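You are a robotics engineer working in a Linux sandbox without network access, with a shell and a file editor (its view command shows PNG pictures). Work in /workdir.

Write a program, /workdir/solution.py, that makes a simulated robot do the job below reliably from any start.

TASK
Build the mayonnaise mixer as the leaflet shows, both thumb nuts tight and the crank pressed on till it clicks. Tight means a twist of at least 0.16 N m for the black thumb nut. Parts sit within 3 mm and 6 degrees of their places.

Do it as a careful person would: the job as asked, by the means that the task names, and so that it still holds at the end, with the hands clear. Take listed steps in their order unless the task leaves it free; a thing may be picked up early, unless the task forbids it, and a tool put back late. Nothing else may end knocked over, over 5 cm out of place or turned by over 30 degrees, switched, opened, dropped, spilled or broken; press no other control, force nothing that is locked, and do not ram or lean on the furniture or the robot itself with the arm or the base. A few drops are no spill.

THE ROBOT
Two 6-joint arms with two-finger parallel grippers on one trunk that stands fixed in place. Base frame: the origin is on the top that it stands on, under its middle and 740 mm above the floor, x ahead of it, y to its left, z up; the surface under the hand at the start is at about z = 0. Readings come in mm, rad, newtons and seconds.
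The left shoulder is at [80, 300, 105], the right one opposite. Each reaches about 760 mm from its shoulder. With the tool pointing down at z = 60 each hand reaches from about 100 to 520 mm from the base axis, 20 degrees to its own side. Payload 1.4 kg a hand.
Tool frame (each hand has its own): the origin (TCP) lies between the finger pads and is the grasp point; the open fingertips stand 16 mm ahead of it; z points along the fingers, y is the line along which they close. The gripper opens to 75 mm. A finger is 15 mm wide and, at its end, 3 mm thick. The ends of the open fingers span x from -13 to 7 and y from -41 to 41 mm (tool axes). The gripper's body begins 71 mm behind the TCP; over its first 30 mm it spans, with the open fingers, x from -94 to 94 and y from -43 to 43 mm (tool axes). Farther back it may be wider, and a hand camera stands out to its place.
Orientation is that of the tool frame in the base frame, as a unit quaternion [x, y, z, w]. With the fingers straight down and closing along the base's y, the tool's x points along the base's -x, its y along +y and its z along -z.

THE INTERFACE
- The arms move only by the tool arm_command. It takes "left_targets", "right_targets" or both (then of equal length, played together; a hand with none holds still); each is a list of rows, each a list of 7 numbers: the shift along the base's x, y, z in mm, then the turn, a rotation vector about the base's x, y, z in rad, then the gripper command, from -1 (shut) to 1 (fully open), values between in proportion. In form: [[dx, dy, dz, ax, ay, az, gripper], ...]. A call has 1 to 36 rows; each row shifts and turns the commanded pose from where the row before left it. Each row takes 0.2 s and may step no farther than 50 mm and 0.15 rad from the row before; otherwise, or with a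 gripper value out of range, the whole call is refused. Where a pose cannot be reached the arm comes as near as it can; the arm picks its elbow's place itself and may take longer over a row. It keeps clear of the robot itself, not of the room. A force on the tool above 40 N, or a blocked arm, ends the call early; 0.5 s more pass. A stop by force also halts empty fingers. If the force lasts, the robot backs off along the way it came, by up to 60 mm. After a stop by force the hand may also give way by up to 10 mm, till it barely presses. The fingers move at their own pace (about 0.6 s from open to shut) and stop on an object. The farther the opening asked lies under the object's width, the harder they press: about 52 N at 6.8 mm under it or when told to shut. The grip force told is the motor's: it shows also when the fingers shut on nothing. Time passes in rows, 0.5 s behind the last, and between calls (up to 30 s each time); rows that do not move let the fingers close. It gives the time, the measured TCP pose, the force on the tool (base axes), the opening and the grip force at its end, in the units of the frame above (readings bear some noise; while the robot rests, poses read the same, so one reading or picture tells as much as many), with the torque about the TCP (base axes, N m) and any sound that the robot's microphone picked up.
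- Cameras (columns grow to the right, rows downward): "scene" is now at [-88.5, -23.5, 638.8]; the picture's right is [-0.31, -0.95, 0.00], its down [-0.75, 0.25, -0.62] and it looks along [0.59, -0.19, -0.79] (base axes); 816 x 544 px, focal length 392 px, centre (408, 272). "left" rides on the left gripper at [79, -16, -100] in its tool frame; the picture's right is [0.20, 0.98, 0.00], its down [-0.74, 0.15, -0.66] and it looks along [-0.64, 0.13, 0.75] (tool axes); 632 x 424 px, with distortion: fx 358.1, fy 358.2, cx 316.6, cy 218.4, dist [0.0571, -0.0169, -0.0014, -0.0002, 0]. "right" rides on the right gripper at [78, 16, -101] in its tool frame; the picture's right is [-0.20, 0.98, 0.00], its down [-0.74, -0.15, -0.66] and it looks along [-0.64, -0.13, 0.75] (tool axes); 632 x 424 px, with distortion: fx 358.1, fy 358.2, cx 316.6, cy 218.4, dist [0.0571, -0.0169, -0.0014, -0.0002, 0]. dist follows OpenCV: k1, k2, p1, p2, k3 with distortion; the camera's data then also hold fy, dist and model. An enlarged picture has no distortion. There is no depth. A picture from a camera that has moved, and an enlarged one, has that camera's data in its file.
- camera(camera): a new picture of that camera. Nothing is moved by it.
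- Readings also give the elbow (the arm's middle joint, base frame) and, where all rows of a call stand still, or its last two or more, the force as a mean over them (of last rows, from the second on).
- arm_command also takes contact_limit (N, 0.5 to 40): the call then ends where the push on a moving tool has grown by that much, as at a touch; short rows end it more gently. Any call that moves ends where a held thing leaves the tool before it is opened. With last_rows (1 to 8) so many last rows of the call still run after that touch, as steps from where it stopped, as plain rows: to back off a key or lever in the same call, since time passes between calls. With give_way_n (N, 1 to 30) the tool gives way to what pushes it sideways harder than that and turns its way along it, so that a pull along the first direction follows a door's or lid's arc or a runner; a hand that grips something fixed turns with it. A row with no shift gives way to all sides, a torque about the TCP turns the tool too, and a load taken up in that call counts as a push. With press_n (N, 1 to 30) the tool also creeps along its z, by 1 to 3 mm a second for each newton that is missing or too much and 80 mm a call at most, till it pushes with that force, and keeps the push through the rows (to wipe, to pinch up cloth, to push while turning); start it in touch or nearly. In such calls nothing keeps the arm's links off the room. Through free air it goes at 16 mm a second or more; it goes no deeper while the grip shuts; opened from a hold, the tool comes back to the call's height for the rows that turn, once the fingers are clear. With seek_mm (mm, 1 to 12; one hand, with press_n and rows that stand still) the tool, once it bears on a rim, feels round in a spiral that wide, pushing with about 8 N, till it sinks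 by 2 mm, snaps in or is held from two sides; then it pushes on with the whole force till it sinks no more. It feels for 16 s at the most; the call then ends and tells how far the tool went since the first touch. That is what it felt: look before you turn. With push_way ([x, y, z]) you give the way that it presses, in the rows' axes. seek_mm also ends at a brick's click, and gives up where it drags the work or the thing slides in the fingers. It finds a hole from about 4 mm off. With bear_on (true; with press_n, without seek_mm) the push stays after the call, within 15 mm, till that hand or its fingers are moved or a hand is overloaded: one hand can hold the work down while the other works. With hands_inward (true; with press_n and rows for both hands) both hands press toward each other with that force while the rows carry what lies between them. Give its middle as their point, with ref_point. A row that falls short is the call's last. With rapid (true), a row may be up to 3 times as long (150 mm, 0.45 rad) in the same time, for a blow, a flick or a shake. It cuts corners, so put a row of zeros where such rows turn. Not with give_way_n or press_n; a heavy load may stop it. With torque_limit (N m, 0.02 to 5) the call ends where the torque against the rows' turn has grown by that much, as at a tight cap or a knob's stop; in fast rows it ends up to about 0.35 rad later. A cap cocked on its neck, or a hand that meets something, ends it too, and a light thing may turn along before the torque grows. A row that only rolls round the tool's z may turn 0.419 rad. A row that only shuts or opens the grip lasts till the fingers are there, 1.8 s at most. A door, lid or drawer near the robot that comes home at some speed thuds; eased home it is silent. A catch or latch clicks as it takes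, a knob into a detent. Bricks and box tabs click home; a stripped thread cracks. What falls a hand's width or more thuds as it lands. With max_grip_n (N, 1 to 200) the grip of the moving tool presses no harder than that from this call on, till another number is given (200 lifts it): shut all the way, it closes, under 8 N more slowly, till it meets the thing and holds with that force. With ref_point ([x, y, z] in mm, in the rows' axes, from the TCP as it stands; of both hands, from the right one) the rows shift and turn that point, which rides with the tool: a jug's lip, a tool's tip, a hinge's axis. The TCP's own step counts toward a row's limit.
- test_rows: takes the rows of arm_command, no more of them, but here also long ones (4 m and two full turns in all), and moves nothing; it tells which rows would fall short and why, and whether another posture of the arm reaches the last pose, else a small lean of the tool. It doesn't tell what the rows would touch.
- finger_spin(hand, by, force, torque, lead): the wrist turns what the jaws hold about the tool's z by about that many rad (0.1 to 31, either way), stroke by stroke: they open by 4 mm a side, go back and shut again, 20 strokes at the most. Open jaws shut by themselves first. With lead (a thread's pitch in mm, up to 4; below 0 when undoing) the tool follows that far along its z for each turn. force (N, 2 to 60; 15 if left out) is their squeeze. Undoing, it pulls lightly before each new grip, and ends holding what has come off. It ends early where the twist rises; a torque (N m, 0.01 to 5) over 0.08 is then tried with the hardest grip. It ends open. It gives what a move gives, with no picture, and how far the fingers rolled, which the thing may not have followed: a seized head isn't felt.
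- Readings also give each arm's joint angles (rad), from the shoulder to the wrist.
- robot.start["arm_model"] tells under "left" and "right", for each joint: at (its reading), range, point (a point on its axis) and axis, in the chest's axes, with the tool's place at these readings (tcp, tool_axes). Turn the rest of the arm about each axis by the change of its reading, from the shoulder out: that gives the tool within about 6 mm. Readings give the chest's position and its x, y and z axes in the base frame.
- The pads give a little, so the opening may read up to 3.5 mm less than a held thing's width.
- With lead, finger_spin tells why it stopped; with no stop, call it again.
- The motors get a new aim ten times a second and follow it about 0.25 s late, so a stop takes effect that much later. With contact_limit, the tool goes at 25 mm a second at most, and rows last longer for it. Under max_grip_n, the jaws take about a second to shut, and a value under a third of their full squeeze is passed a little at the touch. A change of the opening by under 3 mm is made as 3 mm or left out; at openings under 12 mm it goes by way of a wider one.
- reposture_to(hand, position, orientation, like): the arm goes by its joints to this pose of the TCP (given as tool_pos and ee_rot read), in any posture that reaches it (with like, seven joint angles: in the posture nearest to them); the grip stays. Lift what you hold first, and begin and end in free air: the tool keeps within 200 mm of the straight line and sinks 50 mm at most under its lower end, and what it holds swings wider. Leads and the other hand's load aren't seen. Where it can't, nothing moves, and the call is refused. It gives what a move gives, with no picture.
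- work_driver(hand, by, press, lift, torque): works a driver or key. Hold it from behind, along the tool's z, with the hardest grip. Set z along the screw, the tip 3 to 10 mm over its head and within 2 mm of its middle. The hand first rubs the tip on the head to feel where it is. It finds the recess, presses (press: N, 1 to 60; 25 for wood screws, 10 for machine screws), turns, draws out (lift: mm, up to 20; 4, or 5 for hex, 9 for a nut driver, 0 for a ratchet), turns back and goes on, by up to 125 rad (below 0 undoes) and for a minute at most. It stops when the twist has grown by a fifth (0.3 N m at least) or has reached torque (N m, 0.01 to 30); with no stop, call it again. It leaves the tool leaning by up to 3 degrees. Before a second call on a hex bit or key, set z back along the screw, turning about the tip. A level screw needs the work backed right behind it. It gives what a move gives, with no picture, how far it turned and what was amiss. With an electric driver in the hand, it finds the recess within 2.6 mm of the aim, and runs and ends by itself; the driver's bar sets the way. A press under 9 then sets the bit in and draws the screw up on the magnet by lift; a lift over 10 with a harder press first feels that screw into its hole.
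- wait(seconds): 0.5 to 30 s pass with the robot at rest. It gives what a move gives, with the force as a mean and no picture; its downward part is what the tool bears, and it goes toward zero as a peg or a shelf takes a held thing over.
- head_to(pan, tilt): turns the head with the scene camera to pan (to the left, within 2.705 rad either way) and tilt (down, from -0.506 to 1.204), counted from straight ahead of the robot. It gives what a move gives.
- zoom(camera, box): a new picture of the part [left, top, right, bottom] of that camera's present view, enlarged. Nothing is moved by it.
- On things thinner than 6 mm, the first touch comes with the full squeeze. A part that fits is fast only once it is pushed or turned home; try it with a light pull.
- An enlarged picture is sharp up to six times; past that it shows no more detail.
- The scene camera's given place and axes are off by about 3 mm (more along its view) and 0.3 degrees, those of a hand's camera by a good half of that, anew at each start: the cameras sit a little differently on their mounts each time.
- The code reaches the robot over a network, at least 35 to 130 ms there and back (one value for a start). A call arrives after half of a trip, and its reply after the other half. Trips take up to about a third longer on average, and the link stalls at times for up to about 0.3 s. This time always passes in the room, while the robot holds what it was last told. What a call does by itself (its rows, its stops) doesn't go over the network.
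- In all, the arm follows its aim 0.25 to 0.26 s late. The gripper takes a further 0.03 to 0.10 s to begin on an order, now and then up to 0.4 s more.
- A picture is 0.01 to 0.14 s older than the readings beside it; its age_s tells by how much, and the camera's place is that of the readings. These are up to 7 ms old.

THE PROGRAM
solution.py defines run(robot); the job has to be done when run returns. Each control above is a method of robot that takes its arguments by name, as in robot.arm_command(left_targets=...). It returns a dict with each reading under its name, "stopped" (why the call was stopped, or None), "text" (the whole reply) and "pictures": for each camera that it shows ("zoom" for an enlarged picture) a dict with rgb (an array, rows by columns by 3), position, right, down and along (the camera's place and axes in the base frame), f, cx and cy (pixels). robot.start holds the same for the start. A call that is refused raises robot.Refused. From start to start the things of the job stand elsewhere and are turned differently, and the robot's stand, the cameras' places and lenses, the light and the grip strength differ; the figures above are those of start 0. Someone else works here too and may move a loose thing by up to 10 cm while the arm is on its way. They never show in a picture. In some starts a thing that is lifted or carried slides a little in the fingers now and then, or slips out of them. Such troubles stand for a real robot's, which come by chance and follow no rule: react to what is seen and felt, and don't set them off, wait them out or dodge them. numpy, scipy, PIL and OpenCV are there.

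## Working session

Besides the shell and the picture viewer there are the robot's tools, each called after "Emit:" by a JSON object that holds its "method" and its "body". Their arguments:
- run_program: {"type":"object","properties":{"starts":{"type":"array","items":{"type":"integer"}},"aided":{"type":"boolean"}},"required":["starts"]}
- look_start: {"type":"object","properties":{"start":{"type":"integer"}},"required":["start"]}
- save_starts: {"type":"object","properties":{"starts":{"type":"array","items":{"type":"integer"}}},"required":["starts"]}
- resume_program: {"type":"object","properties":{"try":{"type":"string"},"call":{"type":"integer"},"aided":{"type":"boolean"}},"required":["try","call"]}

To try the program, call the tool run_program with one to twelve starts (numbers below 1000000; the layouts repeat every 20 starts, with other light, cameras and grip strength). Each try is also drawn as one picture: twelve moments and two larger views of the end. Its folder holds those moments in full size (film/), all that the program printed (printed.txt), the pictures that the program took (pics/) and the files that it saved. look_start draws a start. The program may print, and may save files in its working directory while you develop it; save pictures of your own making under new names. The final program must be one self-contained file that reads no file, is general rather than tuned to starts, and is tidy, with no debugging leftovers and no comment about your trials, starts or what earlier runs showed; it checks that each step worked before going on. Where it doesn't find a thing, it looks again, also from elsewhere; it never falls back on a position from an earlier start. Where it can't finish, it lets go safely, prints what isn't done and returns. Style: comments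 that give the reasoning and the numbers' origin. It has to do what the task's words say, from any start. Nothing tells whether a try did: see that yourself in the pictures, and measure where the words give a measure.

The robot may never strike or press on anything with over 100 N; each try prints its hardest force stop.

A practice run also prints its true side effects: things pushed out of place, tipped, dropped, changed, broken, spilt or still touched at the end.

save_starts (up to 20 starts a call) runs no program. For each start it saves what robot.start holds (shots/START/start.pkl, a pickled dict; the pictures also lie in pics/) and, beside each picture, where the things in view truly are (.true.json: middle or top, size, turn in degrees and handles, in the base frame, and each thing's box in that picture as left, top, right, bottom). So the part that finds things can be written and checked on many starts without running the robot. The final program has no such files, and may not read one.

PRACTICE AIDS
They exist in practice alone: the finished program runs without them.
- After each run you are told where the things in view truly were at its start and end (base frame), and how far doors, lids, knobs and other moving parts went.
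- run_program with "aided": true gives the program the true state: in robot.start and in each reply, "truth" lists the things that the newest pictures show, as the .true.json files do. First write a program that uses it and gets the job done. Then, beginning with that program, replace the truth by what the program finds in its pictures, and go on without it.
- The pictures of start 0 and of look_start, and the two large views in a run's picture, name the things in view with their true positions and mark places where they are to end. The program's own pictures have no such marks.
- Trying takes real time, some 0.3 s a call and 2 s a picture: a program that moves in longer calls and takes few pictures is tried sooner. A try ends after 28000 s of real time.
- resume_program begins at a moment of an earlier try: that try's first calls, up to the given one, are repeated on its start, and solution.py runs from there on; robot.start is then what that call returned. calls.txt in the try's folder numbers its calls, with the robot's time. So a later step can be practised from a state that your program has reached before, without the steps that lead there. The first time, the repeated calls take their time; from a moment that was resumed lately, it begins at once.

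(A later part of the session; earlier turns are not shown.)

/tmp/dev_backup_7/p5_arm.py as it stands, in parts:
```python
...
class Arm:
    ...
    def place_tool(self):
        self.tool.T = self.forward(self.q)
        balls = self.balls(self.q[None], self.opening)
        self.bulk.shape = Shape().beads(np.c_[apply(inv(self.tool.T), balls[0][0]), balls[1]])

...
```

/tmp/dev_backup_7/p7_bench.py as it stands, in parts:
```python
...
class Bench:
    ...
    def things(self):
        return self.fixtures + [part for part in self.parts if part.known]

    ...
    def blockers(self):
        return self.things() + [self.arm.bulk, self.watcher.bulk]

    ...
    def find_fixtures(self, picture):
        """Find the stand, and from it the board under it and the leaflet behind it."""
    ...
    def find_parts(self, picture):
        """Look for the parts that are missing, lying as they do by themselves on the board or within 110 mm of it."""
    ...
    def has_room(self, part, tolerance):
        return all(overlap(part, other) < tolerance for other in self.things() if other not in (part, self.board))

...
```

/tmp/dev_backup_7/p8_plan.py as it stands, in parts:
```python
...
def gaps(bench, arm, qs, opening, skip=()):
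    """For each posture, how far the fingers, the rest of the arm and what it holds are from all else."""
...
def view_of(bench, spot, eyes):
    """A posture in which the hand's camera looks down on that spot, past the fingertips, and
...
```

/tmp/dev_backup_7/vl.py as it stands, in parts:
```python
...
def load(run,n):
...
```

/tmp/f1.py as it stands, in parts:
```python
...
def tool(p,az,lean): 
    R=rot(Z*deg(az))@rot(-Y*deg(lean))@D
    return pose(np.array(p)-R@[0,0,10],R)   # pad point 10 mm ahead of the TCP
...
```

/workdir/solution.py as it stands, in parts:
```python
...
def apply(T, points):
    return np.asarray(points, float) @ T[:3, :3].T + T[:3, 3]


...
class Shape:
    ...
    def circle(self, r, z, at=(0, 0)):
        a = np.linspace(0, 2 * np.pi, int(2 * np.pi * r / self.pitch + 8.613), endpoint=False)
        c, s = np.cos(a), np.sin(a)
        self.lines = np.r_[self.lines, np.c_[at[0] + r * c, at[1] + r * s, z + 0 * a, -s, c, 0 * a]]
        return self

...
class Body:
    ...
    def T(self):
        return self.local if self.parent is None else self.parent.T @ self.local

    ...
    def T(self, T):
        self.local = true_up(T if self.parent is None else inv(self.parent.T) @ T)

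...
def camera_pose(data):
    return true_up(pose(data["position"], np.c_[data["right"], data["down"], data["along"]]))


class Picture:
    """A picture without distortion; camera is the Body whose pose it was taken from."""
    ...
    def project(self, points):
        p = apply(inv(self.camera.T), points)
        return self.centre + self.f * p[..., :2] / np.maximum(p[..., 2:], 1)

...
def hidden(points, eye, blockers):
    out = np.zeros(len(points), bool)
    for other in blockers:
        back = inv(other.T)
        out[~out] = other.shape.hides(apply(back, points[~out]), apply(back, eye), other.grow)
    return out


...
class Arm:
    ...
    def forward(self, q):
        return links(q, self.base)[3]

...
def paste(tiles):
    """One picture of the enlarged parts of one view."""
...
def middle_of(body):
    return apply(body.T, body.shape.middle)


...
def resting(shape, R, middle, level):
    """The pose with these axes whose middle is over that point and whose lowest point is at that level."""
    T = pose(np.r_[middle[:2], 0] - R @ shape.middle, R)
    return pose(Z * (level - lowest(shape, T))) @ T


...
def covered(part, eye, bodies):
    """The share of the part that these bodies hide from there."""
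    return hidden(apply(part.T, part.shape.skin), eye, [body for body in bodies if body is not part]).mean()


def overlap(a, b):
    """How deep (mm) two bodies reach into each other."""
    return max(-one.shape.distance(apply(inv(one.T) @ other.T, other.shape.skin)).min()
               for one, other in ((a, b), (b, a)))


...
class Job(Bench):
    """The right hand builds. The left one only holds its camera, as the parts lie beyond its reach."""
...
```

View /workdir/runs/038_start429/film.png

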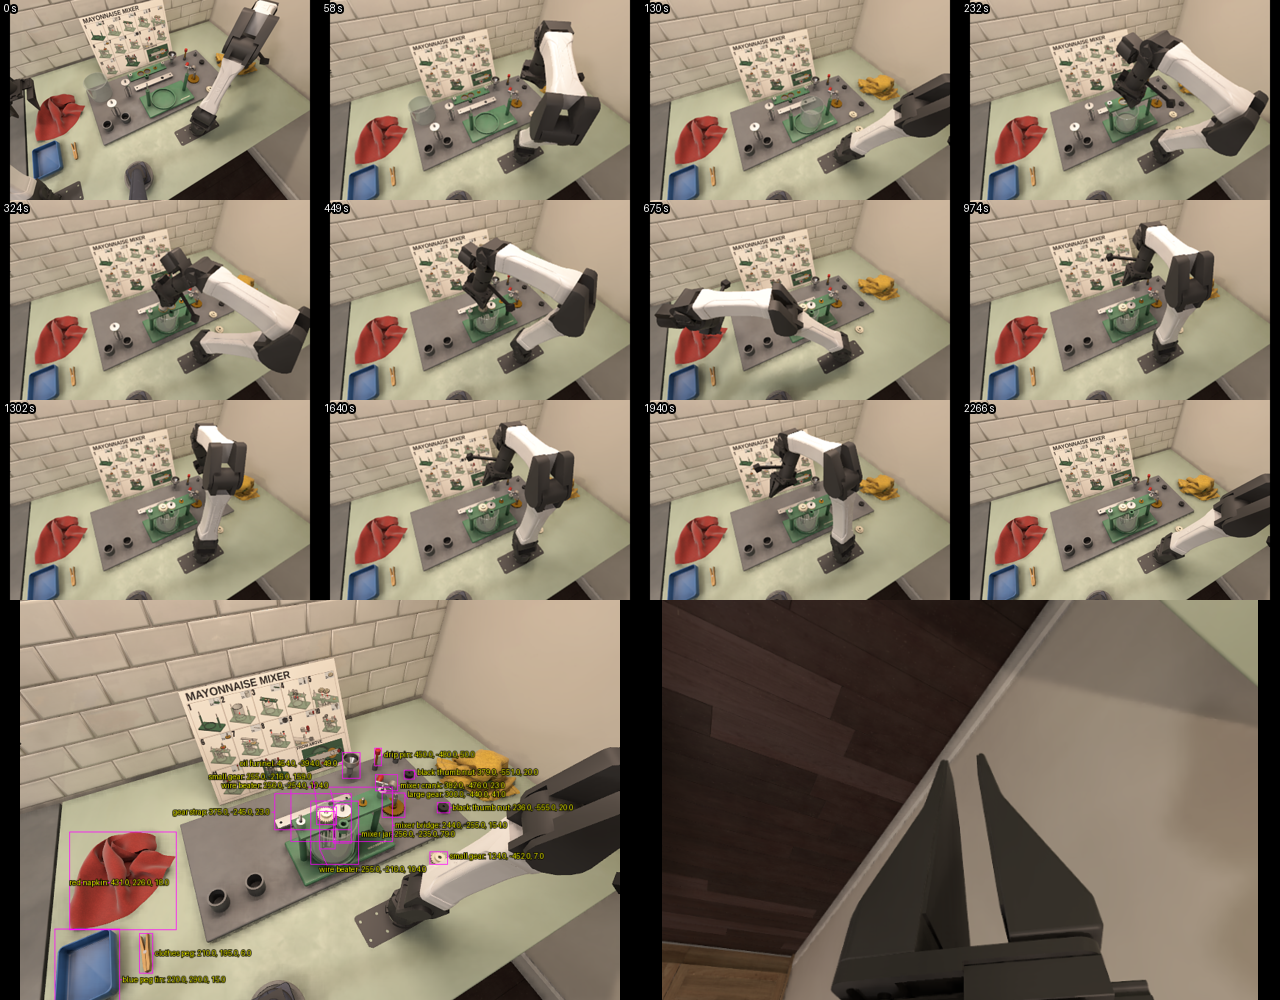

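```bash
cd /workdir; cat > /tmp/s429.py <<'EOF'
import sys,importlib.util,pickle,glob,json,time,numpy as np,cv2
def mod(p):
    sp=importlib.util.spec_from_file_location('s',p); S=importlib.util.module_from_spec(sp); sp.loader.exec_module(S); return S
S=mod(sys.argv[1])
class R: pass
fs=sorted(glob.glob(f'/workdir/runs/038_start429/pics/*zoom*.json'))
tiles=[]
for f in fs:
    n=int(f.split('/')[-1][:3])
    if tiles and n!=last+1: break
    last=n
    d=json.load(open(f)); d['rgb']=cv2.imread(f[:-5]+'.png')[...,::-1].copy(); tiles.append(d)
print(len(tiles))
r=R(); r.start=pickle.load(open(f'/workdir/shots/9/start.pkl','rb')); job=S.Job(r)
job.head.T=S.camera_pose(tiles[0]); pic=S.Picture(S.paste(tiles),job.head)
job.arm.read=S.PARK; job.arm.place_tool(); job.find_fixtures(pic); job.find_parts(pic)
print([p.name for p in job.parts if not p.known], pic.size, job.board.T[:3,3], S.BOARD_HALF)
g=[p for p in job.parts if not p.known][0]
g.T=S.resting(g.shape,np.eye(3),np.array([124.,-452,7]),0)
print(pic.project(S.middle_of(g)), 'covered',S.covered(g,job.head.T[:3,3],job.blockers()), S.covered(g,job.head.T[:3,3],[job.arm.bulk]),'room',job.has_room(g,3),[(o.name,round(S.overlap(g,o),1)) for o in job.things() if S.overlap(g,o)>-5])
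im=pic.rgb[...,::-1].copy(); u,v=pic.project(S.middle_of(g)).astype(int); cv2.circle(im,(u,v),70,(0,0,255),2)
cv2.imwrite('/tmp/s429.png',cv2.resize(im,None,fx=.55,fy=.55))
EOF
OMP_NUM_THREADS=1 python /tmp/s429.py solution.py; rm -rf __pycache__; grep -n "def room_shape" -A22 dev/p4_parts.py; grep -n "bulk" dev/p5_arm.py dev/p3_kin.py; sed -n 340,397p dev/p7_bench.py
```

```text
12
['right small gear'] [1908 1748] [ 3.32657993e+02 -2.51038369e+02 -4.16446173e-04] [160.5 340.5]
[1481.23682492 1069.08315993] covered 0.8541666666666666 0.8541666666666666 room True [('room', np.float64(0.0))]
37:def room_shape():
38-    """The table, the two walls, and room for the cloths and tins beside the board; board's frame."""
39-    return (Shape(slack=1).box((-450, 400), (-600, 900), (-50, 0), False)
40-            .box((390, 440), (-600, 900), (0, 800), False).box((-900, 400), (-640, -585), (0, 800), False)
41-            .box((-180, 300), (365, 650), (0, 55), False).box((-70, 90), (-585, -405), (0, 45), False))
42-
43-
44-def leaflet_shape():
45-    """A sheet of 420 by 300 mm, x into it and z up along it, with the lines that frame its steps."""
46-    shape = Shape(4, 0.6).box((0, 8), (-210, 210), (0, 300), False)
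47-    shape.path((0, 210, 0), (0, 210, 300), (0, -210, 300), (0, -210, 0))
48-    for z in (7.5, 95, 183, 270):
49-        shape.line((0, -201, z), (0, 201, z))
50-    for y in np.linspace(-201, 201, 6):
51-        shape.line((0, y, 95), (0, y, 270))
52-    return shape
53-
54-
55-def gear_shape(teeth, tip, root, height):
56-    shape, under = Shape(), Shape().circle(4.2, 0)
57-    for k in range(teeth):
58-        tooth = np.array([(r * np.cos(2 * np.pi * (k + at) / teeth), r * np.sin(2 * np.pi * (k + at) / teeth), 0)
59-                          for r, at in ((root, -0.325), (tip, -0.125), (tip, 0.125), (root, 0.325), (root, 0.675))])
dev/p5_arm.py:34:        self.bulk = Body(side + " arm", parent=self.tool, grow=1.0)
dev/p5_arm.py:84:        self.bulk.shape = Shape().beads(np.c_[apply(inv(self.tool.T), balls[0][0]), balls[1]])
dev/p3_kin.py:69:# ------------------------------------------------------------------ an arm's bulk

    def fit(self, T, searches, doubt):
        """Fit the part from there to these pictures, and return its support in each. For that it may
        shift a little for each by itself, as the cameras' places are only known to a millimetre."""
        part, pictures, things = self.part, [search.picture for search in searches], self.bench.things()
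        part.T = T
        for reach in (8 * part.kind.grain, 6, 4):
            fit(pictures, [part], {part: doubt}, things, reach, {part: T})
            line_up_teeth(part, pictures, things)
        T, supports = part.T, []
        for search in searches:
            fit([search.picture], [part], {part: loose(0.7, 0.7)}, search.known, 6)
            supports.append(search.support(part))
            part.T = T
        if part.kind.flipped is not None and T[2, 2] < 0:
            part.T = T @ part.kind.flipped
        return np.array(supports)

    def check(self, T, first, second):
        """The first picture leaves open how far off the part is; the second has to show it on that line."""
        part = self.part
        part.T = T
        middle = middle_of(part)
        if angle(middle - first.eye, middle - second.eye) > deg(15) and second.picture.shows(middle, -50):
            shifts = np.outer(np.arange(-80, 81, 1.5), unit(middle - first.eye))
            supports = self.fit(pose(second.best_shift(part, shifts)) @ T, [first, second], loose(8, 12))
            if DEBUG and supports.min() > 0.5: print('      pair', first.picture.camera.name, second.picture.camera.name, supports.round(2), middle_of(part).round(), round(np.degrees(angle(part.T[:3, 2], Z))))  #DEV
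            if supports.min() > SURE:
                self.agreed.append((supports.mean(), part.T))

    def verdict(self, T, level):
        """How much speaks for about that pose in all pictures, and the pose as they have it. Edges are
        counted, not shares: a part that lies upside down may show all that it would if upright, and more."""
        bench, part = self.bench, self.part
        part.T = T
        searches = [search for search in self.searches if len(visible_edges(part, search.picture, search.known)) > 20]
        if level:
            pivot = pose(middle_of(part))
            part.T = pivot @ turn(swing(T[:3, 2], Z * np.sign(T[2, 2]))) @ inv(pivot) @ T
            bench.lay(part, middle_of(part) + 500 * Z)
        supports = self.fit(part.T, searches, doubt_at_rest(part) if level else loose(2, 4))
        # Things neither float nor reach into each other, and most lie level.
        deep = 0 if part.threaded else max(overlap(part, other) for other in bench.things())
        raw = supports.round(2)  #DEV
        supports += 0.03 * level - 0.03 * np.clip(abs(deep) - 1.5, 0, 6)
        counts = [len(visible_edges(part, search.picture, search.known)) for search in searches]
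        print('      verdict', round((supports - 0.55).clip(0) @ counts * ((supports > SURE).sum() > 1)), raw, counts, middle_of(part).round(), round(np.degrees(angle(part.T[:3, 2], Z))), 'deep', round(deep, 1))  #DEV
        return (supports - 0.55).clip(0) @ counts * ((supports > SURE).sum() > 1), part.T

    def lead(self):
        """Where to look next: at what was found, or else at the best guesses; at each place twice."""
        guesses = [T for score, T, _ in sorted(self.guesses, key=by_score, reverse=True) if score > SURE]
        for T in guesses if self.found is None else [self.found]:
            middle = apply(T, self.part.shape.middle)
            if sum(norm(middle - other) < 50 for other in self.followed) < 2:
                self.followed.append(middle)
                return middle
DEBUG=0 #DEV
```

View /tmp/s429.png

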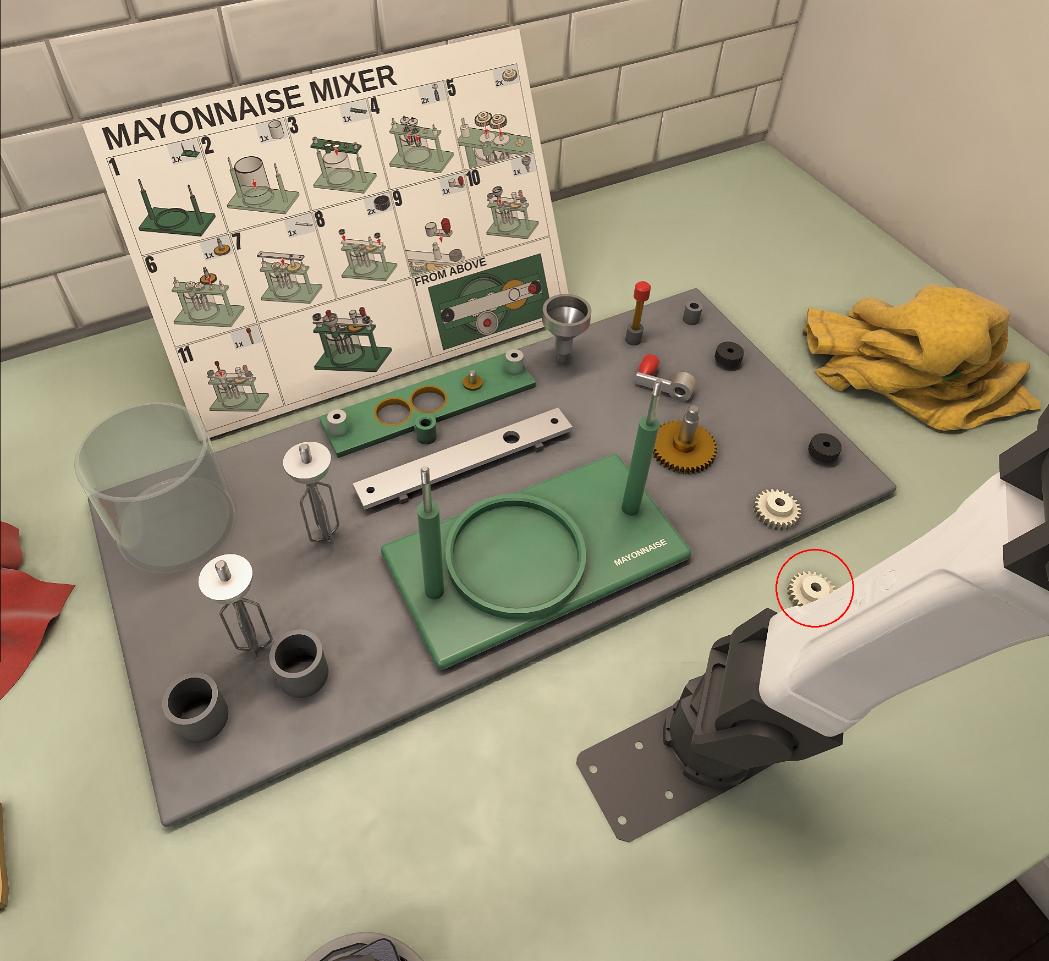

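```bash
cd /workdir; sed -n 395,520p dev/p9_job.py; grep -n "def view_of" -A32 dev/p8_plan.py; sed -n 60,112p dev/p3_kin.py; sed -n 72,92p dev/p5_arm.py
```

```text
        self.travel(arm.posture(up(nut.height) @ tools[door] @ up(-AWAY)), NUT_OPENING)
        self.see(nut, loose(1, 1))
        for back in (AWAY, 0):
            self.bring(arm.tool, up(nut.height) @ tools[door] @ up(-back))
        twist = 0
        for stroke in range(int((nut.height + 4) / sinks)):
            postures = arm.inverse(up(max(nut.height - sinks, 0)) @ tools)
            self.circle_to(postures, 0, learn=0.3)
            self.grip_nut()
            # At first a light push helps the thread to take.
            self.circle_to(postures, len(tools) - 1, learn=0, force=-2.0 * (stroke < 3) * Z, torque_limit=0.2)
            resists = arm.reply["stopped"]
            print('      stroke', stroke, round(nut.height, 1), arm.twist, arm.reply['right_ft_force'], arm.reply['time_s'], resists)  #DEV
            self.release_nut()
            nut.T = up(-np.clip(nut.height, 0, sinks)) @ nut.T
            if resists:
                twist = self.tighten(postures)
            if twist > TIGHT:
                break
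            if resists or stroke % 5 == 4:
                self.see(nut, loose(1, 1))
        self.circle_to(postures, door, learn=0.3)
        self.back_off()
        if twist <= TIGHT:
            raise Upset(f"the {nut.name} doesn't get tight")
        nut.fast = True
        print(f"The {nut.name} took a twist of {twist:.2f} N m.")

    # ---- all steps

    def pick_up(self, part):
        """Get the part into the hand in a way in which it can be built in."""
        # No part is put down quite as planned, so later moves may use up the room that the first one kept in hand.
        for care in (1, 0.7, 0.5, 0.3):
            plan = next(filter(None, (Planner(self, part, less).next_move() for less in (care, care / 3, 0))), None)
            if not plan:
                part.known = False              # perhaps it was seen wrongly
                raise Upset(f"the {part.name} can't be taken as it lies")
            grasp, width, stop = plan
            self.take(part, grasp, width)
            if stop is None:
                return
            self.set_down(part, stop)
            self.see(part, doubt_at_rest(part))
            part.failed.pop()
            checkpoint(self, part.name + ' again')  #DEV
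        raise Upset(f"the {part.name} can't be brought to lie as it should")

    def put_in(self, part):
        if not self.arm.held:
            self.pick_up(part)
        if part.caught:                         # from an earlier attempt: it only has to be turned the right way
            self.arm.follow(self.arm.line(part.place @ up(part.height) @ inv(part.local), 3), learn=0)
        else:
            self.carry(part)
            checkpoint(self, part.name + ' carried')  #DEV
            self.arm.clicked = False
            self.seat(part)
        if part.kind is KINDS["crank"] and not part.fast:
            self.press_home(part)
        self.let_go(part, part.bearer)
        self.see_let_go(part)

    def build_in(self, part):
        is_nut = part.kind is KINDS["nut"]
        if not part.known:
            raise Upset(f"the {part.name} isn't to be found")
        if part.threaded and not self.arm.held:         # an earlier attempt has left it there
            self.see(part, loose(2, 2), middle_of(part))
        if not (part.caught if is_nut else part.in_place and part.fast):
            self.put_in(part)
        if is_nut and part.caught:
            self.screw_down(part)
            self.see(part, loose(1.5, 1), middle_of(part))
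        if not part.in_place:
            off, askew = part.miss()
            raise Upset(f"the {part.name} is {off:.1f} mm and {np.degrees(askew):.0f} degrees off its place")
        if not part.fast:
            raise Upset(f"the {part.name} isn't fast")

    def see_to(self, part):
        """Build the part in; after an upset, put things in order and try again."""
        part.done = False
        for attempt in range(TRIES):
            checkpoint(self, part.name)  #DEV
            try:
                if attempt:
                    self.free_hand()
                if (attempt or not part.known) and not self.arm.held:
                    self.take_stock(part)
                self.build_in(part)
                part.done = True
                return
            except (Upset, self.robot.Refused) as upset:
                print(f"{part.name}: {upset}")
        raise Upset(f"the {part.name} can't be built in")

    def build(self):
        for part in self.parts:
            if part.done: continue  #DEV
            self.see_to(part)
        # The crank turns at a touch, so it is looked at once more when the hand has left.
        self.travel(PARK)
        self.see_to(next(part for part in self.parts if part.kind is KINDS["crank"]))

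    def withdraw(self):
        """Leave with empty hands, clear of the work."""
        arm = self.arm
        steps = [self.free_hand, lambda: arm.held and self.let_go(arm.held, None), lambda: self.travel(PARK)]
        for step in steps[-1:] if all(part.done for part in self.parts) else steps:
            try:
                step()
            except (Upset, self.robot.Refused) as upset:
                print(f"On leaving: {upset}")


def run(robot):
    job = Job(robot)
    try:
        job.get_ready()
        job.build()
    except (Upset, robot.Refused) as upset:
        print(f"Stopping: {upset}")
    job.withdraw()
    left = [part.name for part in job.parts if not part.done]
    print(f"Not built in: {', '.join(left)}." if left else "The mixer is built.")
353:def view_of(bench, spot, eyes):
354-    """A posture in which the hand's camera looks down on that spot, past the fingertips, and
355-    from another side than these eyes did; or None."""
356-    arm = bench.arm
357-    eye, ray = arm.camera.local[:3, 3], arm.camera.local[:3, :3] @ unit(np.array([0, -0.27, 1]))
358-    axes = [rot(Z * heading) @ rot(Y * lean) @ DOWN for heading in ROUND for lean in (0, 0.25, 0.5, 0.75, 1)]
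359-    tools = np.array([pose(spot - R @ (eye + distance * ray), R) for R in axes for distance in (300, 370)])
360-    qs = arm.inverse(tools)
361-    tools, qs = (array[arm.room(qs) > 2 * JOINT_ROOM] for array in (tools, qs))
362-    patch = spot + ring_of(20 if eyes else 50, 5)
363-    views = [(hidden(patch, apply(T, eye), bench.things()).mean() + T[2, :3] @ ray
364-              + 0.5 * any(angle(apply(T, eye) - spot, other - spot) < deg(25) for other in eyes), i)
365-             for i, T in enumerate(tools)]
366-    for _, i in sorted(views):
367-        if np.min(gaps(bench, arm, qs[i, None], FULL_OPENING)) > 25:
368-            return qs[i]
    T, *others = links(q + 1e-5 * np.eye(7, 6, -1), np.zeros(3))[3]
    return np.array([step_to(T, other) for other in others]).T / 1e-5


def room_in_joints(q):
    """How far the tightest joint is from its end; below naught where there is no such posture."""
    return np.nan_to_num(np.minimum(q - LOWEST, HIGHEST - q).min(-1), nan=-1)


# ------------------------------------------------------------------ an arm's bulk
# Measured in the scene camera's pictures of the arm; tool axes unless told otherwise.

TIP = 16.0                                      # the fingertips stand this far ahead of the TCP
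# Along a finger, from its tip back: z, the x of its slanted edge, and its thickness.
FINGER = np.array([(TIP, -6, 2.8), (-12, -30, 7), (-38, -53, 18), (-56, -95, 26), (-80, -95, 26)])
FINGER_EDGE = 6.3                               # the x of its straight edge, which faces the camera


def finger_balls():
    """Balls that fill the finger on the +y side, with its pad at y = 0."""
    balls = []
    for z in (14.6, 11.5, 8, 4, -1, -7, -14, -23, -34, -48, -66):
        back, thick = (np.interp(-z, -FINGER[:, 0], FINGER[:, k]) for k in (1, 2))
        r = thick / 2
        balls += [(x, r, z, r) for x in np.linspace(back + r, FINGER_EDGE - r, 4 if z > 10 else 5)]
    return np.array(balls)


def finger_outline(side):
    """The outline of a finger as its hand's camera sees it."""
    points = [(6.6, 25.8, -56.4), (6.8, 7.1, -11.5), (6.1, 2.8, 15.8), (6.1, 0, 15.8), (-5.9, 0, 15.8),
              (-30, 0.75, -12.3), (-53, 2.4, -38.3)]
    shape = Shape(slack=0.05).path(*np.array(points) * [1, side, 1])
    shape.skin = np.array(points)
    return shape


FINGER_BALLS = finger_balls()
# All but the fingers are given 4 mm more than they measure, since nothing aims them.
BALLS_ON_LINKS = (
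    np.array([(0, 0, z, 48) for z in (90, 150, 210, 264)], float),
    np.array([(30, 0, 55, 55)] + [(x, 0, 60, 42) for x in (85, 135, 185)], float),
    np.array([(-74, 0, 0, 48), (-35, 0, 25, 42), (0, 0, 38, 42), (0, 0, 0, 38)], float),
    np.array([(x, y, -80, 21) for x in (-82, -56, -30, -5) for y in (-28, 0, 28)]
             + [(-44, 0, -108, 36), (-44, 0, -138, 36), (-84, 0, -108, 24)], float))


def hand_balls(opening, camera):
    """The gripper's balls at that opening, with the camera on its stalk."""
    finger = FINGER_BALLS + [0, opening / 2, 0, 0]
    housing = camera[:3, 3] - 19 * camera[:3, 2]
    stalk = np.c_[np.linspace((0, 0, -120), housing, 7)[:-1], np.full(6, 11)]
    return np.r_[finger, finger * [1, -1, 1, 1], BALLS_ON_LINKS[3], stalk, [[*housing, 25]]]
    def take(self, reply):
        self.reply = reply
        self.read = np.delete(reply[self.side + "_joint angles"], 2)    # the third of the seven isn't a joint
        if self.side == "left":                 # it is the right arm's mirror image
            self.read = self.read * [-1, 1, 1, 1, -1, -1] + [0, 0, 0, 0, np.pi, 0]
        self.opening, self.twist = reply[self.side + "_opening"], reply[self.side + "_torque"][2]
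        self.clicked |= bool(re.search("heard.*(snap|click)", reply["text"]))
        self.place_tool()

    def place_tool(self):
        self.tool.T = self.forward(self.q)
        balls = self.balls(self.q[None], self.opening)
        self.bulk.shape = Shape().beads(np.c_[apply(inv(self.tool.T), balls[0][0]), balls[1]])

    def balls(self, qs, opening):
        """The centres of the arm's balls for each posture, and their radii; the hand's come first."""
        frames = links(qs, self.base)
        sets = [(frames[3], hand_balls(opening, self.camera.local)), *zip(frames, BALLS_ON_LINKS[:3])]
        return (np.concatenate([b[:, :3] @ T[:, :3, :3].swapaxes(1, 2) + T[:, None, :3, 3] for T, b in sets], 1),
                np.concatenate([b[:, 3] for _, b in sets]))
```

```bash
cd /workdir; python - <<'EOF'
import json,glob,numpy as np
fs=sorted(glob.glob('runs/038_start429/pics/*.json'),key=lambda f:int(f.split('/')[-1].split('_')[0]))
calls={int(l.split()[0]):l.split()[1] for l in open('runs/038_start429/calls.txt') if l.split()[0].isdigit()}
g=np.array([124,-452,7.])
last=None
for f in fs:
    n=int(f.split('/')[-1].split('_')[0]); d=json.load(open(f))
    if float(calls.get(n,0))<440 or float(calls.get(n,0))>1000: continue
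    p=np.array(d['position']); R=np.array([d['right'],d['down'],d['along']]); c=R@(g-p); uv=np.array([d['cx'],d['cy']])+d['f']*c[:2]/c[2]
    key=tuple(p.round(-1))
    ins=(0<uv[0]<632 and 0<uv[1]<424)
    if key!=last or ins: print(f.split('/')[-1],calls.get(n),p.round(),np.round(d['along'],2),uv.round(),'IN' if ins else '')
    last=key
EOF
```

```text
274_right.json 440.3 [ 128. -270.  223.] [ 0.98  0.15 -0.12] [16194. 17144.] 
275_zoom.json 440.4 [-90. -34. 643.] [ 0.59 -0.29 -0.75] [1088.  598.] 
276_zoom.json 440.6 [445. 354. 358.] [-0.04 -1.    0.07] [  7. 144.] IN
284_right.json 453.1 [ 111. -274.  235.] [ 0.98  0.15 -0.12] [-4972. -5749.] 
285_zoom.json 453.2 [-90. -34. 643.] [ 0.59 -0.29 -0.75] [1130.  521.] 
286_zoom.json 453.4 [445. 354. 358.] [-0.04 -1.    0.07] [107. 253.] IN
289_right.json 465.9 [ 163. -367.  155.] [ 0.24 -0.83 -0.5 ] [145. -16.] 
292_right.json 466.1 [ 160. -373.  134.] [ 0.23 -0.83 -0.5 ] [141.  -3.] 
297_right.json 466.7 [ 162. -379.  131.] [ 0.24 -0.83 -0.5 ] [126. -21.] 
299_right.json 466.9 [ 157. -258.  286.] [ 0.8   0.35 -0.49] [-1101. -2329.] 
300_zoom.json 467.0 [-90. -34. 643.] [ 0.59 -0.29 -0.75] [1151.  617.] 
301_zoom.json 467.1 [445. 354. 358.] [-0.04 -1.    0.07] [-5. 66.] 
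304_right.json 497.2 [ 157. -255.  270.] [ 0.79  0.36 -0.5 ] [-1459. -2722.] 
305_zoom.json 497.3 [-90. -34. 643.] [ 0.59 -0.29 -0.75] [1167.  589.] 
306_zoom.json 497.4 [445. 354. 358.] [-0.04 -1.    0.07] [ 30. 100.] IN
316_right.json 542.3 [ 150. -258.  277.] [ 0.79  0.36 -0.49] [-1092. -2152.] 
317_zoom.json 542.4 [-90. -34. 643.] [ 0.59 -0.29 -0.75] [1176.  567.] 
318_zoom.json 560.2 [445. 354. 358.] [-0.04 -1.    0.07] [ 59. 129.] IN
321_zoom.json 566.3 [-90. -34. 643.] [ 0.59 -0.29 -0.75] [1480. 1072.] 
331_zoom.json 604.1 [-90. -34. 643.] [ 0.59 -0.29 -0.75] [390. 270.] IN
333_left.json 609.9 [445. 354. 358.] [-0.04 -1.    0.07] [100. 167.] IN
336_zoom.json 620.9 [445. 354. 358.] [-0.04 -1.    0.07] [311. 340.] IN
344_right.json 637.4 [ 361. -200.  305.] [-0.13 -0.43 -0.89] [192. 356.] IN
348_right.json 650.8 [ 315. -442.  313.] [-0.21 -0.04 -0.98] [293. 347.] IN
354_right.json 660.5 [ 455. -404.  319.] [ 0.09  0.21 -0.97] [822. 158.] 
358_right.json 666.6 [ 454. -236.  314.] [ 0.01  0.23 -0.97] [935.  61.] 
364_right.json 680.6 [346. -91. 309.] [ 0.04 -0.22 -0.97] [ 38. 454.] 
368_right.json 697.9 [162. -18. 309.] [ 0.21 -0.39 -0.9 ] [135. 392.] IN
372_right.json 698.3 [449. -77. 316.] [-0.1   0.21 -0.97] [1051.  219.] 
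377_right.json 698.8 [ 316. -568.  314.] [ 0.16  0.15 -0.97] [632. 202.] IN
380_right.json 699.1 [ 179. -570.  315.] [ 0.23  0.05 -0.97] [513. 183.] IN
381_zoom.json 724.9 [ 179. -570.  315.] [ 0.23  0.05 -0.97] [623. 295.] IN
382_zoom.json 725.1 [ 179. -570.  315.] [ 0.23  0.05 -0.97] [622. 279.] IN
385_right.json 725.4 [ 464. -615.  312.] [-0.21 -0.04 -0.98] [ 99. 455.] 
389_right.json 747.6 [348.  84. 318.] [ 0.03 -0.2  -0.98] [ 49. 598.] 
393_right.json 767.4 [194.  87. 314.] [ 0.08 -0.18 -0.98] [ 48. 574.] 
398_right.json 790.7 [370. 103. 303.] [ 0.1   0.13 -0.99] [1481.  325.] 
406_zoom.json 825.6 [-90. -34. 643.] [ 0.59 -0.29 -0.75] [1480. 1072.] 
416_zoom.json 842.4 [-90. -34. 643.] [ 0.59 -0.29 -0.75] [390. 270.] IN
418_left.json 842.8 [445. 354. 358.] [-0.04 -1.    0.07] [100. 167.] IN
421_zoom.json 856.7 [445. 354. 358.] [-0.04 -1.    0.07] [311. 340.] IN
429_right.json 873.9 [ 361. -199.  305.] [-0.14 -0.43 -0.89] [195. 353.] IN
433_right.json 883.8 [ 316. -441.  315.] [-0.21 -0.04 -0.98] [292. 344.] IN
438_right.json 897.8 [ 457. -404.  318.] [ 0.08  0.22 -0.97] [815. 153.] 
442_right.json 901.1 [ 454. -237.  314.] [ 0.01  0.23 -0.97] [927.  63.] 
448_right.json 922.0 [347. -91. 310.] [ 0.04 -0.22 -0.98] [ 38. 457.] 
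452_right.json 922.4 [162. -17. 308.] [ 0.21 -0.39 -0.89] [134. 393.] IN
456_right.json 922.8 [451. -78. 314.] [-0.11  0.2  -0.97] [1030.  219.] 
460_right.json 951.2 [ 317. -570.  313.] [ 0.16  0.16 -0.97] [631. 203.] IN
463_right.json 951.7 [ 179. -570.  316.] [ 0.23  0.05 -0.97] [512. 182.] IN
464_zoom.json 951.8 [ 179. -570.  316.] [ 0.23  0.05 -0.97] [617. 291.] IN
465_zoom.json 951.9 [ 179. -570.  316.] [ 0.23  0.05 -0.97] [616. 278.] IN
469_right.json 976.2 [ 461. -617.  314.] [-0.2  -0.04 -0.98] [ 97. 455.] 
473_right.json 994.5 [344.  85. 315.] [ 0.03 -0.21 -0.98] [ 52. 593.] 
```

```bash
cd /workdir; sed -n 1,58p dev/p3_kin.py; grep -n "def gaps" -A32 dev/p8_plan.py; grep -n "def route" -A50 dev/p8_plan.py; cat >> /tmp/s429.py <<'EOF'
import itertools
np.set_printoptions(suppress=True,precision=2,linewidth=150)
spots=S.apply(job.board.T, list(itertools.product((-150, 0, 150), (-340, -170, 0, 170, 340), [S.BOARD_TOP])))
for s in spots:
    q=S.view_of(job,s,[]); print(s.round(),None if q is None else q.round(2))
print('park tool',job.arm.forward(S.PARK)[:3,3], 'start',r.start['right_joint angles'])
EOF
OMP_NUM_THREADS=1 python /tmp/s429.py solution.py; rm -rf __pycache__
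```

```text
from p2_vision import *  #DEV


# ------------------------------------------------------------------ an arm's geometry
# Lengths from robot.start["arm_model"], turned back to the posture with all links square.

SHOULDERS = {"left": np.array([60.0, 300.0, 105.0]), "right": np.array([60.0, -300.0, 105.0])}
SHOULDER_OUT, UPPER_ARM, FOREARM, FOREARM_UP, WRIST = 20.0, 264.0, 245.0, 60.0, 74.0
TCP_IN_WRIST = np.array([44.0, 0.0, 166.3])     # tool axes: the fingers stand off the roll axis
# The elbow's end is set short of the stretched arm, whose joints would swing far for a small shift.
LOWEST = np.array([-2.583, -1.536, 0.5, -1.536, 0.035, -2.059])
HIGHEST = np.array([3.019, 2.059, 3.054, 1.536, 3.107, 2.059])
TOOL_IN_ROLL = np.c_[-Z, Y, X]


def about(axis, angles):
    """The turn about that axis, for one angle or an array of them."""
    K, a = np.cross(np.eye(3), axis), np.asarray(angles)[..., None, None]
    return np.eye(3) + np.sin(a) * K + (1 - np.cos(a)) * (K @ K)


def links(q, base):
    """Frames of the upper arm, the forearm, the wrist and the tool, for one or many postures."""
    q = np.asarray(q, float)
    q1, q2, q3, q4, q5, q6 = np.moveaxis(q, -1, 0)
    waist = about(Z, q1)
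    upper, fore, wrist = (waist @ about(Y, a) for a in (q2, q2 + q3 - np.pi / 2, q2 + q3 + q4 - np.pi / 2))
    tool = wrist @ about(Z, np.pi / 2 - q5) @ about(X, q6) @ TOOL_IN_ROLL
    shoulder = base + waist @ (SHOULDER_OUT * X)
    elbow = shoulder + upper @ (UPPER_ARM * Z)
    centre = elbow + fore @ [FOREARM, 0, FOREARM_UP] + wrist @ (WRIST * X)
    T = np.zeros((4,) + q.shape[:-1] + (4, 4))
    T[..., :3, :3] = upper, fore, wrist, tool
    T[..., :3, 3] = shoulder, elbow, centre, centre + tool @ TCP_IN_WRIST
    T[..., 3, 3] = 1
    return T


def inverse(T, base):
    """The posture (elbow up) for one or many tool poses; NaN where the arm is too short."""
    R = T[..., :3, :3]
    centre = T[..., :3, 3] - R @ TCP_IN_WRIST - base
    q1 = np.arctan2(centre[..., 1], centre[..., 0])
    M = about(Z, -q1) @ R @ TOOL_IN_ROLL.T
    pitch = np.arctan2(-M[..., 2, 0], M[..., 0, 0])
    q5 = np.pi / 2 - np.arcsin(M[..., 1, 0].clip(-1, 1))
    q6 = np.arctan2(-M[..., 1, 2], M[..., 1, 1])
    out = np.hypot(centre[..., 0], centre[..., 1]) - SHOULDER_OUT - WRIST * np.cos(pitch)
    up = centre[..., 2] + WRIST * np.sin(pitch)
    fore, span = np.hypot(FOREARM, FOREARM_UP), np.hypot(out, up)
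    cos = (span ** 2 - UPPER_ARM ** 2 - fore ** 2) / (2 * UPPER_ARM * fore)
    bend = np.arccos(np.where(abs(cos) < 1, cos, np.nan))
    q2 = np.arctan2(out, up) - np.arctan2(fore * np.sin(bend), UPPER_ARM + fore * np.cos(bend))
    q3 = bend + np.arctan2(FOREARM_UP, FOREARM)
    return np.stack([q1, q2, q3, pitch - q2 - q3 + np.pi / 2, q5, q6], -1)


def jacobian(q):
19:def gaps(bench, arm, qs, opening, skip=()):
20-    """For each posture, how far the fingers, the rest of the arm and what it holds are from all else."""
21-    centres, radii = arm.balls(qs, opening)
22-    first_held = len(radii)
23-    other = bench.watcher if arm is bench.arm else bench.arm
24-    if arm.held:
25-        skin, tools = apply(arm.held.local, arm.held.shape.skin), arm.forward(qs)
26-        centres = np.concatenate([centres, skin @ tools[:, :3, :3].swapaxes(1, 2) + tools[:, None, :3, 3]], 1)
27-        radii = np.r_[radii, np.zeros(len(skin))]
28-    least = np.full(centres.shape[:2], 100.0)
29-    lows, highs = (np.ascontiguousarray(centres.transpose(2, 0, 1)) + way * (radii + 30) for way in (-1, 1))
30-    for body in bench.things() + [other.bulk, HEAD_COLUMN]:
31-        if body is not arm.held and body not in skip:
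32-            box = apply(body.T, body.shape.skin)
33-            near = ((lows < box.max(0)[:, None, None]) & (highs > box.min(0)[:, None, None])).all(0)
34-            if near.any():
35-                least[near] = np.minimum(least[near], body.shape.distance(apply(inv(body.T), centres[near])))
36-    # The hand and its load also have to keep clear of their own arm's base and upper arm.
37-    first_link = first_held - sum(map(len, BALLS_ON_LINKS[:3]))
38-    hand, upper = np.r_[:first_link, first_held:len(radii)], first_link + np.arange(len(BALLS_ON_LINKS[0]))
39-    to_base = ARM_BASE.distance(centres[:, hand].reshape(-1, 3) - arm.base).reshape(len(qs), -1)
40-    to_upper = [norm(centres[:, hand] - centres[:, k, None], axis=2) - radii[k] for k in upper]
41-    least[:, hand] = np.min([least[:, hand], to_base, *to_upper], 0)
42-    least -= radii
43-    return least[:, :FINGERS].min(1), least[:, FINGERS:first_held].min(1), least[:, first_held:].min(1, initial=100)
44-
45-
46-def between(a, b, step):
47-    return np.linspace(a, b, int(abs(b - a).max() / step) + 2)
48-
49-
50-def raised(arm, q, height):
51-    """A posture like q with the hand higher; it leans forward where the wrist can't keep it upright."""
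58:def route(bench, arm, goal):
59-    """A way to that posture that keeps 20 mm from everything, or as much as its ends allow; less, if need be."""
60-    start, opening, rng = arm.q, arm.opening, np.random.default_rng(0)
61-    ends = np.array([start, goal])
62-    places, room = arm.forward(ends)[:, :3, 3], np.min(gaps(bench, arm, ends, opening), 0)
63-
64-    def blocked(a, b, margin):
65-        qs = between(a, b, 0.025)
66-        gain = 0.01 * margin * cdist(arm.forward(qs)[:, :3, 3], places)
67-        needed = (np.minimum(0.7 * room, room - 1) + gain).min(1)
68-        return (np.min(gaps(bench, arm, qs, opening), 0) < needed.clip(None, margin)).any()
69-
70-    nodes = [start, goal] + [raised(arm, start + (goal - start) * share, height)
71-                             for share in (0, 0.5, 1) for height in (40, 90, 150, 220)]
72-    nodes += [arm.inverse(T @ up(-back)) for T in arm.forward(ends) for back in (40, 90)]
73-    verdicts = {}
74-    for margin in (20, 20, 20, 20, 14, 10, 7):
75-        verdicts = {leg: bad for leg, bad in verdicts.items() if margin == 20 or not bad}
76-        nodes = [q for i, q in enumerate(nodes) if i < 2 or arm.room(q) > 0]
77-        # A joint's turn costs by how far it swings the hand; each corner costs a little, too.
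78-        lengths = cdist(*[np.array(nodes) * [3, 3, 3, 1.5, 1.5, 1]] * 2) + 0.1
79-        while True:
80-            for (i, j), bad in verdicts.items():
81-                if bad:
82-                    lengths[i, j] = lengths[j, i] = 0
83-            before, way = dijkstra(lengths, indices=1, return_predecessors=True)[1], [0]
84-            while way[-1] != 1 and way[-1] >= 0:
85-                way.append(before[way[-1]])
86-            if way[-1] < 0:
87-                break
88-            for leg in zip(way, way[1:]):
89-                if leg not in verdicts:
90-                    verdicts[leg] = blocked(nodes[leg[0]], nodes[leg[1]], margin)
91-                if verdicts[leg]:
92-                    break
93-            else:
94-                return [nodes[i] for i in way]
95-        more = np.array([raised(arm, start + (goal - start) * rng.integers(3) / 2 + rng.normal(0, 0.25, 6),
96-                                rng.uniform(0, 200)) for _ in range(30)])
97-        more = more[arm.room(more) > 0]
98-        nodes += list(more[np.min(gaps(bench, arm, more, opening), 0) > 20][:12])
99-    raise Upset(f"there is no free way for the {arm.side} arm")
100-
101-
102-def eased(way, step=0.09):
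103-    """Rows along a route that start and end each leg gently, so that nothing swings out of the fingers."""
104-    rows = []
105-    for a, b in zip(way, way[1:]):
106-        n = int(1.5 * (abs(b - a) * [1, 1, 1, 0.7, 0.7, 0.7]).max() / step) + 2
107-        rows += [a + (b - a) * (1 - np.cos(np.pi * (i + 1) / n)) / 2 for i in range(n)]
108-    return np.array(rows)
12
['right small gear'] [1908 1748] [ 3.32657993e+02 -2.51038369e+02 -4.16446173e-04] [160.5 340.5]
[1481.23682492 1069.08315993] covered 0.8541666666666666 0.8541666666666666 room True [('room', np.float64(0.0))]
[ 183. -591.   12.] [-0.67 -0.12  1.87  1.32  2.06 -1.74]
[ 183. -421.   12.] None
[ 183. -251.   12.] None
[182. -81.  12.] [ 2.07 -0.97  2.46  1.4   2.28 -1.96]
[182.  89.  12.] [0.88 0.39 1.28 1.42 1.07 1.67]
[ 333. -591.   12.] [-0.43  0.21  1.51  1.33  2.06 -1.76]
[ 333. -421.   12.] [-0.96 -0.09  1.83  1.35  1.07  1.67]
[ 333. -251.   12.] [ 0.42 -0.16  1.78  1.43  1.8  -1.94]
[332. -81.  12.] [-0.21  0.22  1.97  1.27  0.6   1.2 ]
[332.  89.  12.] [ 1.27  0.45  1.19  1.34  2.05 -1.91]
[ 483. -591.   12.] [-0.16  0.54  1.25  1.2   2.31 -1.79]
[ 483. -421.   12.] [ 0.07  0.37  1.3   1.36  2.06 -1.79]
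[ 483. -251.   12.] [ 0.46  0.22  1.51  1.24  2.04 -1.94]
[482. -81.  12.] [ 0.79  0.5   1.13  1.38  2.05 -1.86]
[482.  89.  12.] [ 1.25  0.84  1.    1.21  2.57 -1.68]
park tool [-200.47 -538.59  185.89] start [-1.089, 0.394, 0.0, 1.389, 1.379, 1.573, -1.068]
```

```bash
cd /workdir; cmp solution.py /tmp/sol_v5.py && echo same; cat > /tmp/park.py <<'EOF'
exec(open('/tmp/s429.py').read().split("g=[p for p")[0].replace("job.find_parts(pic)","pass"))
import itertools
np.set_printoptions(suppress=True,precision=2,linewidth=170)
xs,ys=np.arange(200,30,-15),np.arange(-240,-700,-15)
P=np.array([(x,y,8.) for x in xs for y in ys])
for q in ([-2.4,.35,1.15,1.45,np.pi/2,0],[-2.5,.8,.8,1.2,np.pi/2,0],[-2.5,1.1,.6,.6,np.pi/2,0],[2.6,0.2,1.15,1.45,np.pi/2,0],[1.6,-0.3,1.5,1.45,np.pi/2,0],[1.0,-0.4,1.5,1.45,np.pi/2,0],[0,-1.0,1.5,1.0,np.pi/2,0],[0.3,-1.2,1.3,1.0,np.pi/2,0],[-.3,-1.3,1.0,1.0,np.pi/2,0]):
    job.arm.read=np.array(q); job.arm.place_tool()
    h=S.hidden(P,job.head.T[:3,3],[job.arm.bulk]).reshape(len(xs),-1)
    W=np.array([(x,y,10.) for x in range(200,560,20) for y in range(-640,120,20)])
    print(q,'tool',job.arm.tool.T[:3,3].round(),'gap',np.round(S.gaps(job,job.arm,np.array(q)[None],75)).ravel(),'board hidden %.2f'%S.hidden(W,job.head.T[:3,3],[job.arm.bulk]).mean())
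    for x,row in zip(xs,h): print('%4d'%x,''.join('#' if v else '.' for v in row))
print(ys)
EOF
OMP_NUM_THREADS=1 python /tmp/park.py solution.py; rm -rf __pycache__; sed -n 1,18p dev/p8_plan.py; grep -n "JOINT_ROOM =" dev/*.py
```

```text
same
12
['jar', 'bridge', 'left beater', 'right beater', 'left small gear', 'right small gear', 'large gear', 'strap', 'left thumb nut', 'right thumb nut', 'crank', 'funnel', 'drip pin'] [1908 1748] [ 3.32657993e+02 -2.51038369e+02 -4.16446173e-04] [160.5 340.5]
[-2.4, 0.35, 1.15, 1.45, 1.5707963267948966, 0] tool [-200. -539.  186.] gap [ 87.  45. 100.] board hidden 0.00
 200 ...............................
 185 ...............................
 170 ...............................
 155 ...........................####
 140 ...................############
 125 ............###################
 110 ...........####################
  95 ..........#####################
  80 ..........#####################
  65 ..........#####################
  50 ..........#####################
  35 ..........#####################
[-2.5, 0.8, 0.8, 1.2, 1.5707963267948966, 0] tool [-337. -596.  101.] gap [ 87.  45. 100.] board hidden 0.00
 200 ...............................
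 185 ...............................
 170 ...............................
 155 ...............................
 140 ...............................
 125 ...............................
 110 ...............................
  95 ...............................
  80 .............#####.............
  65 ............#######............
  50 ...........############........
  35 ..........###############......
[-2.5, 1.1, 0.6, 0.6, 1.5707963267948966, 0] tool [-465. -693.   60.] gap [ 87.  45. 100.] board hidden 0.00
 200 ...............................
 185 ...............................
 170 ...............................
 155 ...............................
 140 ...............................
 125 ...............................
 110 ...............................
  95 ...............................
  80 ...............................
  65 ...............................
  50 .................#.............
  35 ...............####............
[2.6, 0.2, 1.15, 1.45, 1.5707963267948966, 0] tool [-229. -126.  235.] gap [ 87.  45. 100.] board hidden 0.03
 200 .................##############
 185 ...............################
 170 .............##################
 155 ..........#####################
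 140 ........#######################
 125 .......########################
 110 ......#########################
  95 .....##########################
  80 .....##########################
  65 .....##########################
  50 .....##########################
  35 ......#########################
[1.6, -0.3, 1.5, 1.45, 1.5707963267948966, 0] tool [ 53. -77. 269.] gap [-31. -26. 100.] board hidden 0.75
 200 #...###########################
 185 .....##########################
 170 #......########################
 155 #.....#########################
 140 #......########################
 125 .......#######################.
 110 .......#####################...
  95 .......###############.........
  80 ........############...........
  65 .........######................
  50 ...............................
  35 ...............................
[1.0, -0.4, 1.5, 1.45, 1.5707963267948966, 0] tool [ 171. -127.  289.] gap [ 87.  45. 100.] board hidden 0.33
 200 ......................#########
 185 ................###############
 170 ...........####################
 155 .........######################
 140 ........#######################
 125 ........#######################
 110 ........#######################
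  95 ........#######################
  80 ........#######################
  65 ........#######################
  50 .........######################
  35 .......................####...#
[0, -1.0, 1.5, 1.0, 1.5707963267948966, 0] tool [ 165. -300.  465.] gap [ 87.  45. 100.] board hidden 0.05
 200 ....................#######....
 185 ......................##.......
 170 ...............................
 155 ...............................
 140 ...............................
 125 ...............................
 110 ...............................
  95 .........###...................
  80 .......#######.................
  65 ......########.................
  50 .....##########................
  35 .....##########................
[0.3, -1.2, 1.3, 1.0, 1.5707963267948966, 0] tool [  34. -308.  520.] gap [ 87.  45. 100.] board hidden 0.00
 200 ...............................
 185 ...............................
 170 ...............................
 155 ...............................
 140 ...............................
 125 ...............................
 110 .............................##
  95 ............................###
  80 .........####..............####
  65 ........#######...........#####
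  50 .......########...........#####
  35 ......##########..........#####
[-0.3, -1.3, 1.0, 1.0, 1.5707963267948966, 0] tool [-108. -248.  547.] gap [ 87.  45. 100.] board hidden 0.00
 200 ...............................
 185 ...............................
 170 ...............................
 155 ...............................
 140 ...............................
 125 ...............................
 110 ...............................
  95 ...............................
  80 ...............................
  65 .....#####.....................
  50 ....#######....................
  35 ...#########...................
[-240 -255 -270 -285 -300 -315 -330 -345 -360 -375 -390 -405 -420 -435 -450 -465 -480 -495 -510 -525 -540 -555 -570 -585 -600 -615 -630 -645 -660 -675 -690]
from p7_bench import *  #DEV


# ------------------------------------------------------------------ keeping clear

DOWN = np.diag([-1.0, 1.0, -1.0])               # tool axes with the fingers down, closing along y
JOINT_ROOM = 0.05                               # rad kept to a joint's end, for its friction and sag
BACK = 45.0                                     # the hand comes in along its fingers from this far (mm)
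AWAY = 28.0                                     # and leaves as far, which takes the fingertips off any part
LIFT = 18.0                                     # a part is lifted this far before it is carried off
HOVER = 3.0                                     # mm over a hole or pin at which it is lined up
ABOVE = 2 * HOVER
FINGERS = 2 * len(FINGER_BALLS)
HEAD_COLUMN = Body("head's column", Shape().turned([(55, 0), (55, 700)]))
# test_rows shows the robot keeping its hand 60 mm from its arm's base axis; 10 more are for the readings' error.
ARM_BASE = Shape().turned([(70, -SHOULDERS["right"][2]), (70, 15)])


dev/p8_plan.py:7:JOINT_ROOM = 0.05                               # rad kept to a joint's end, for its friction and sag
```

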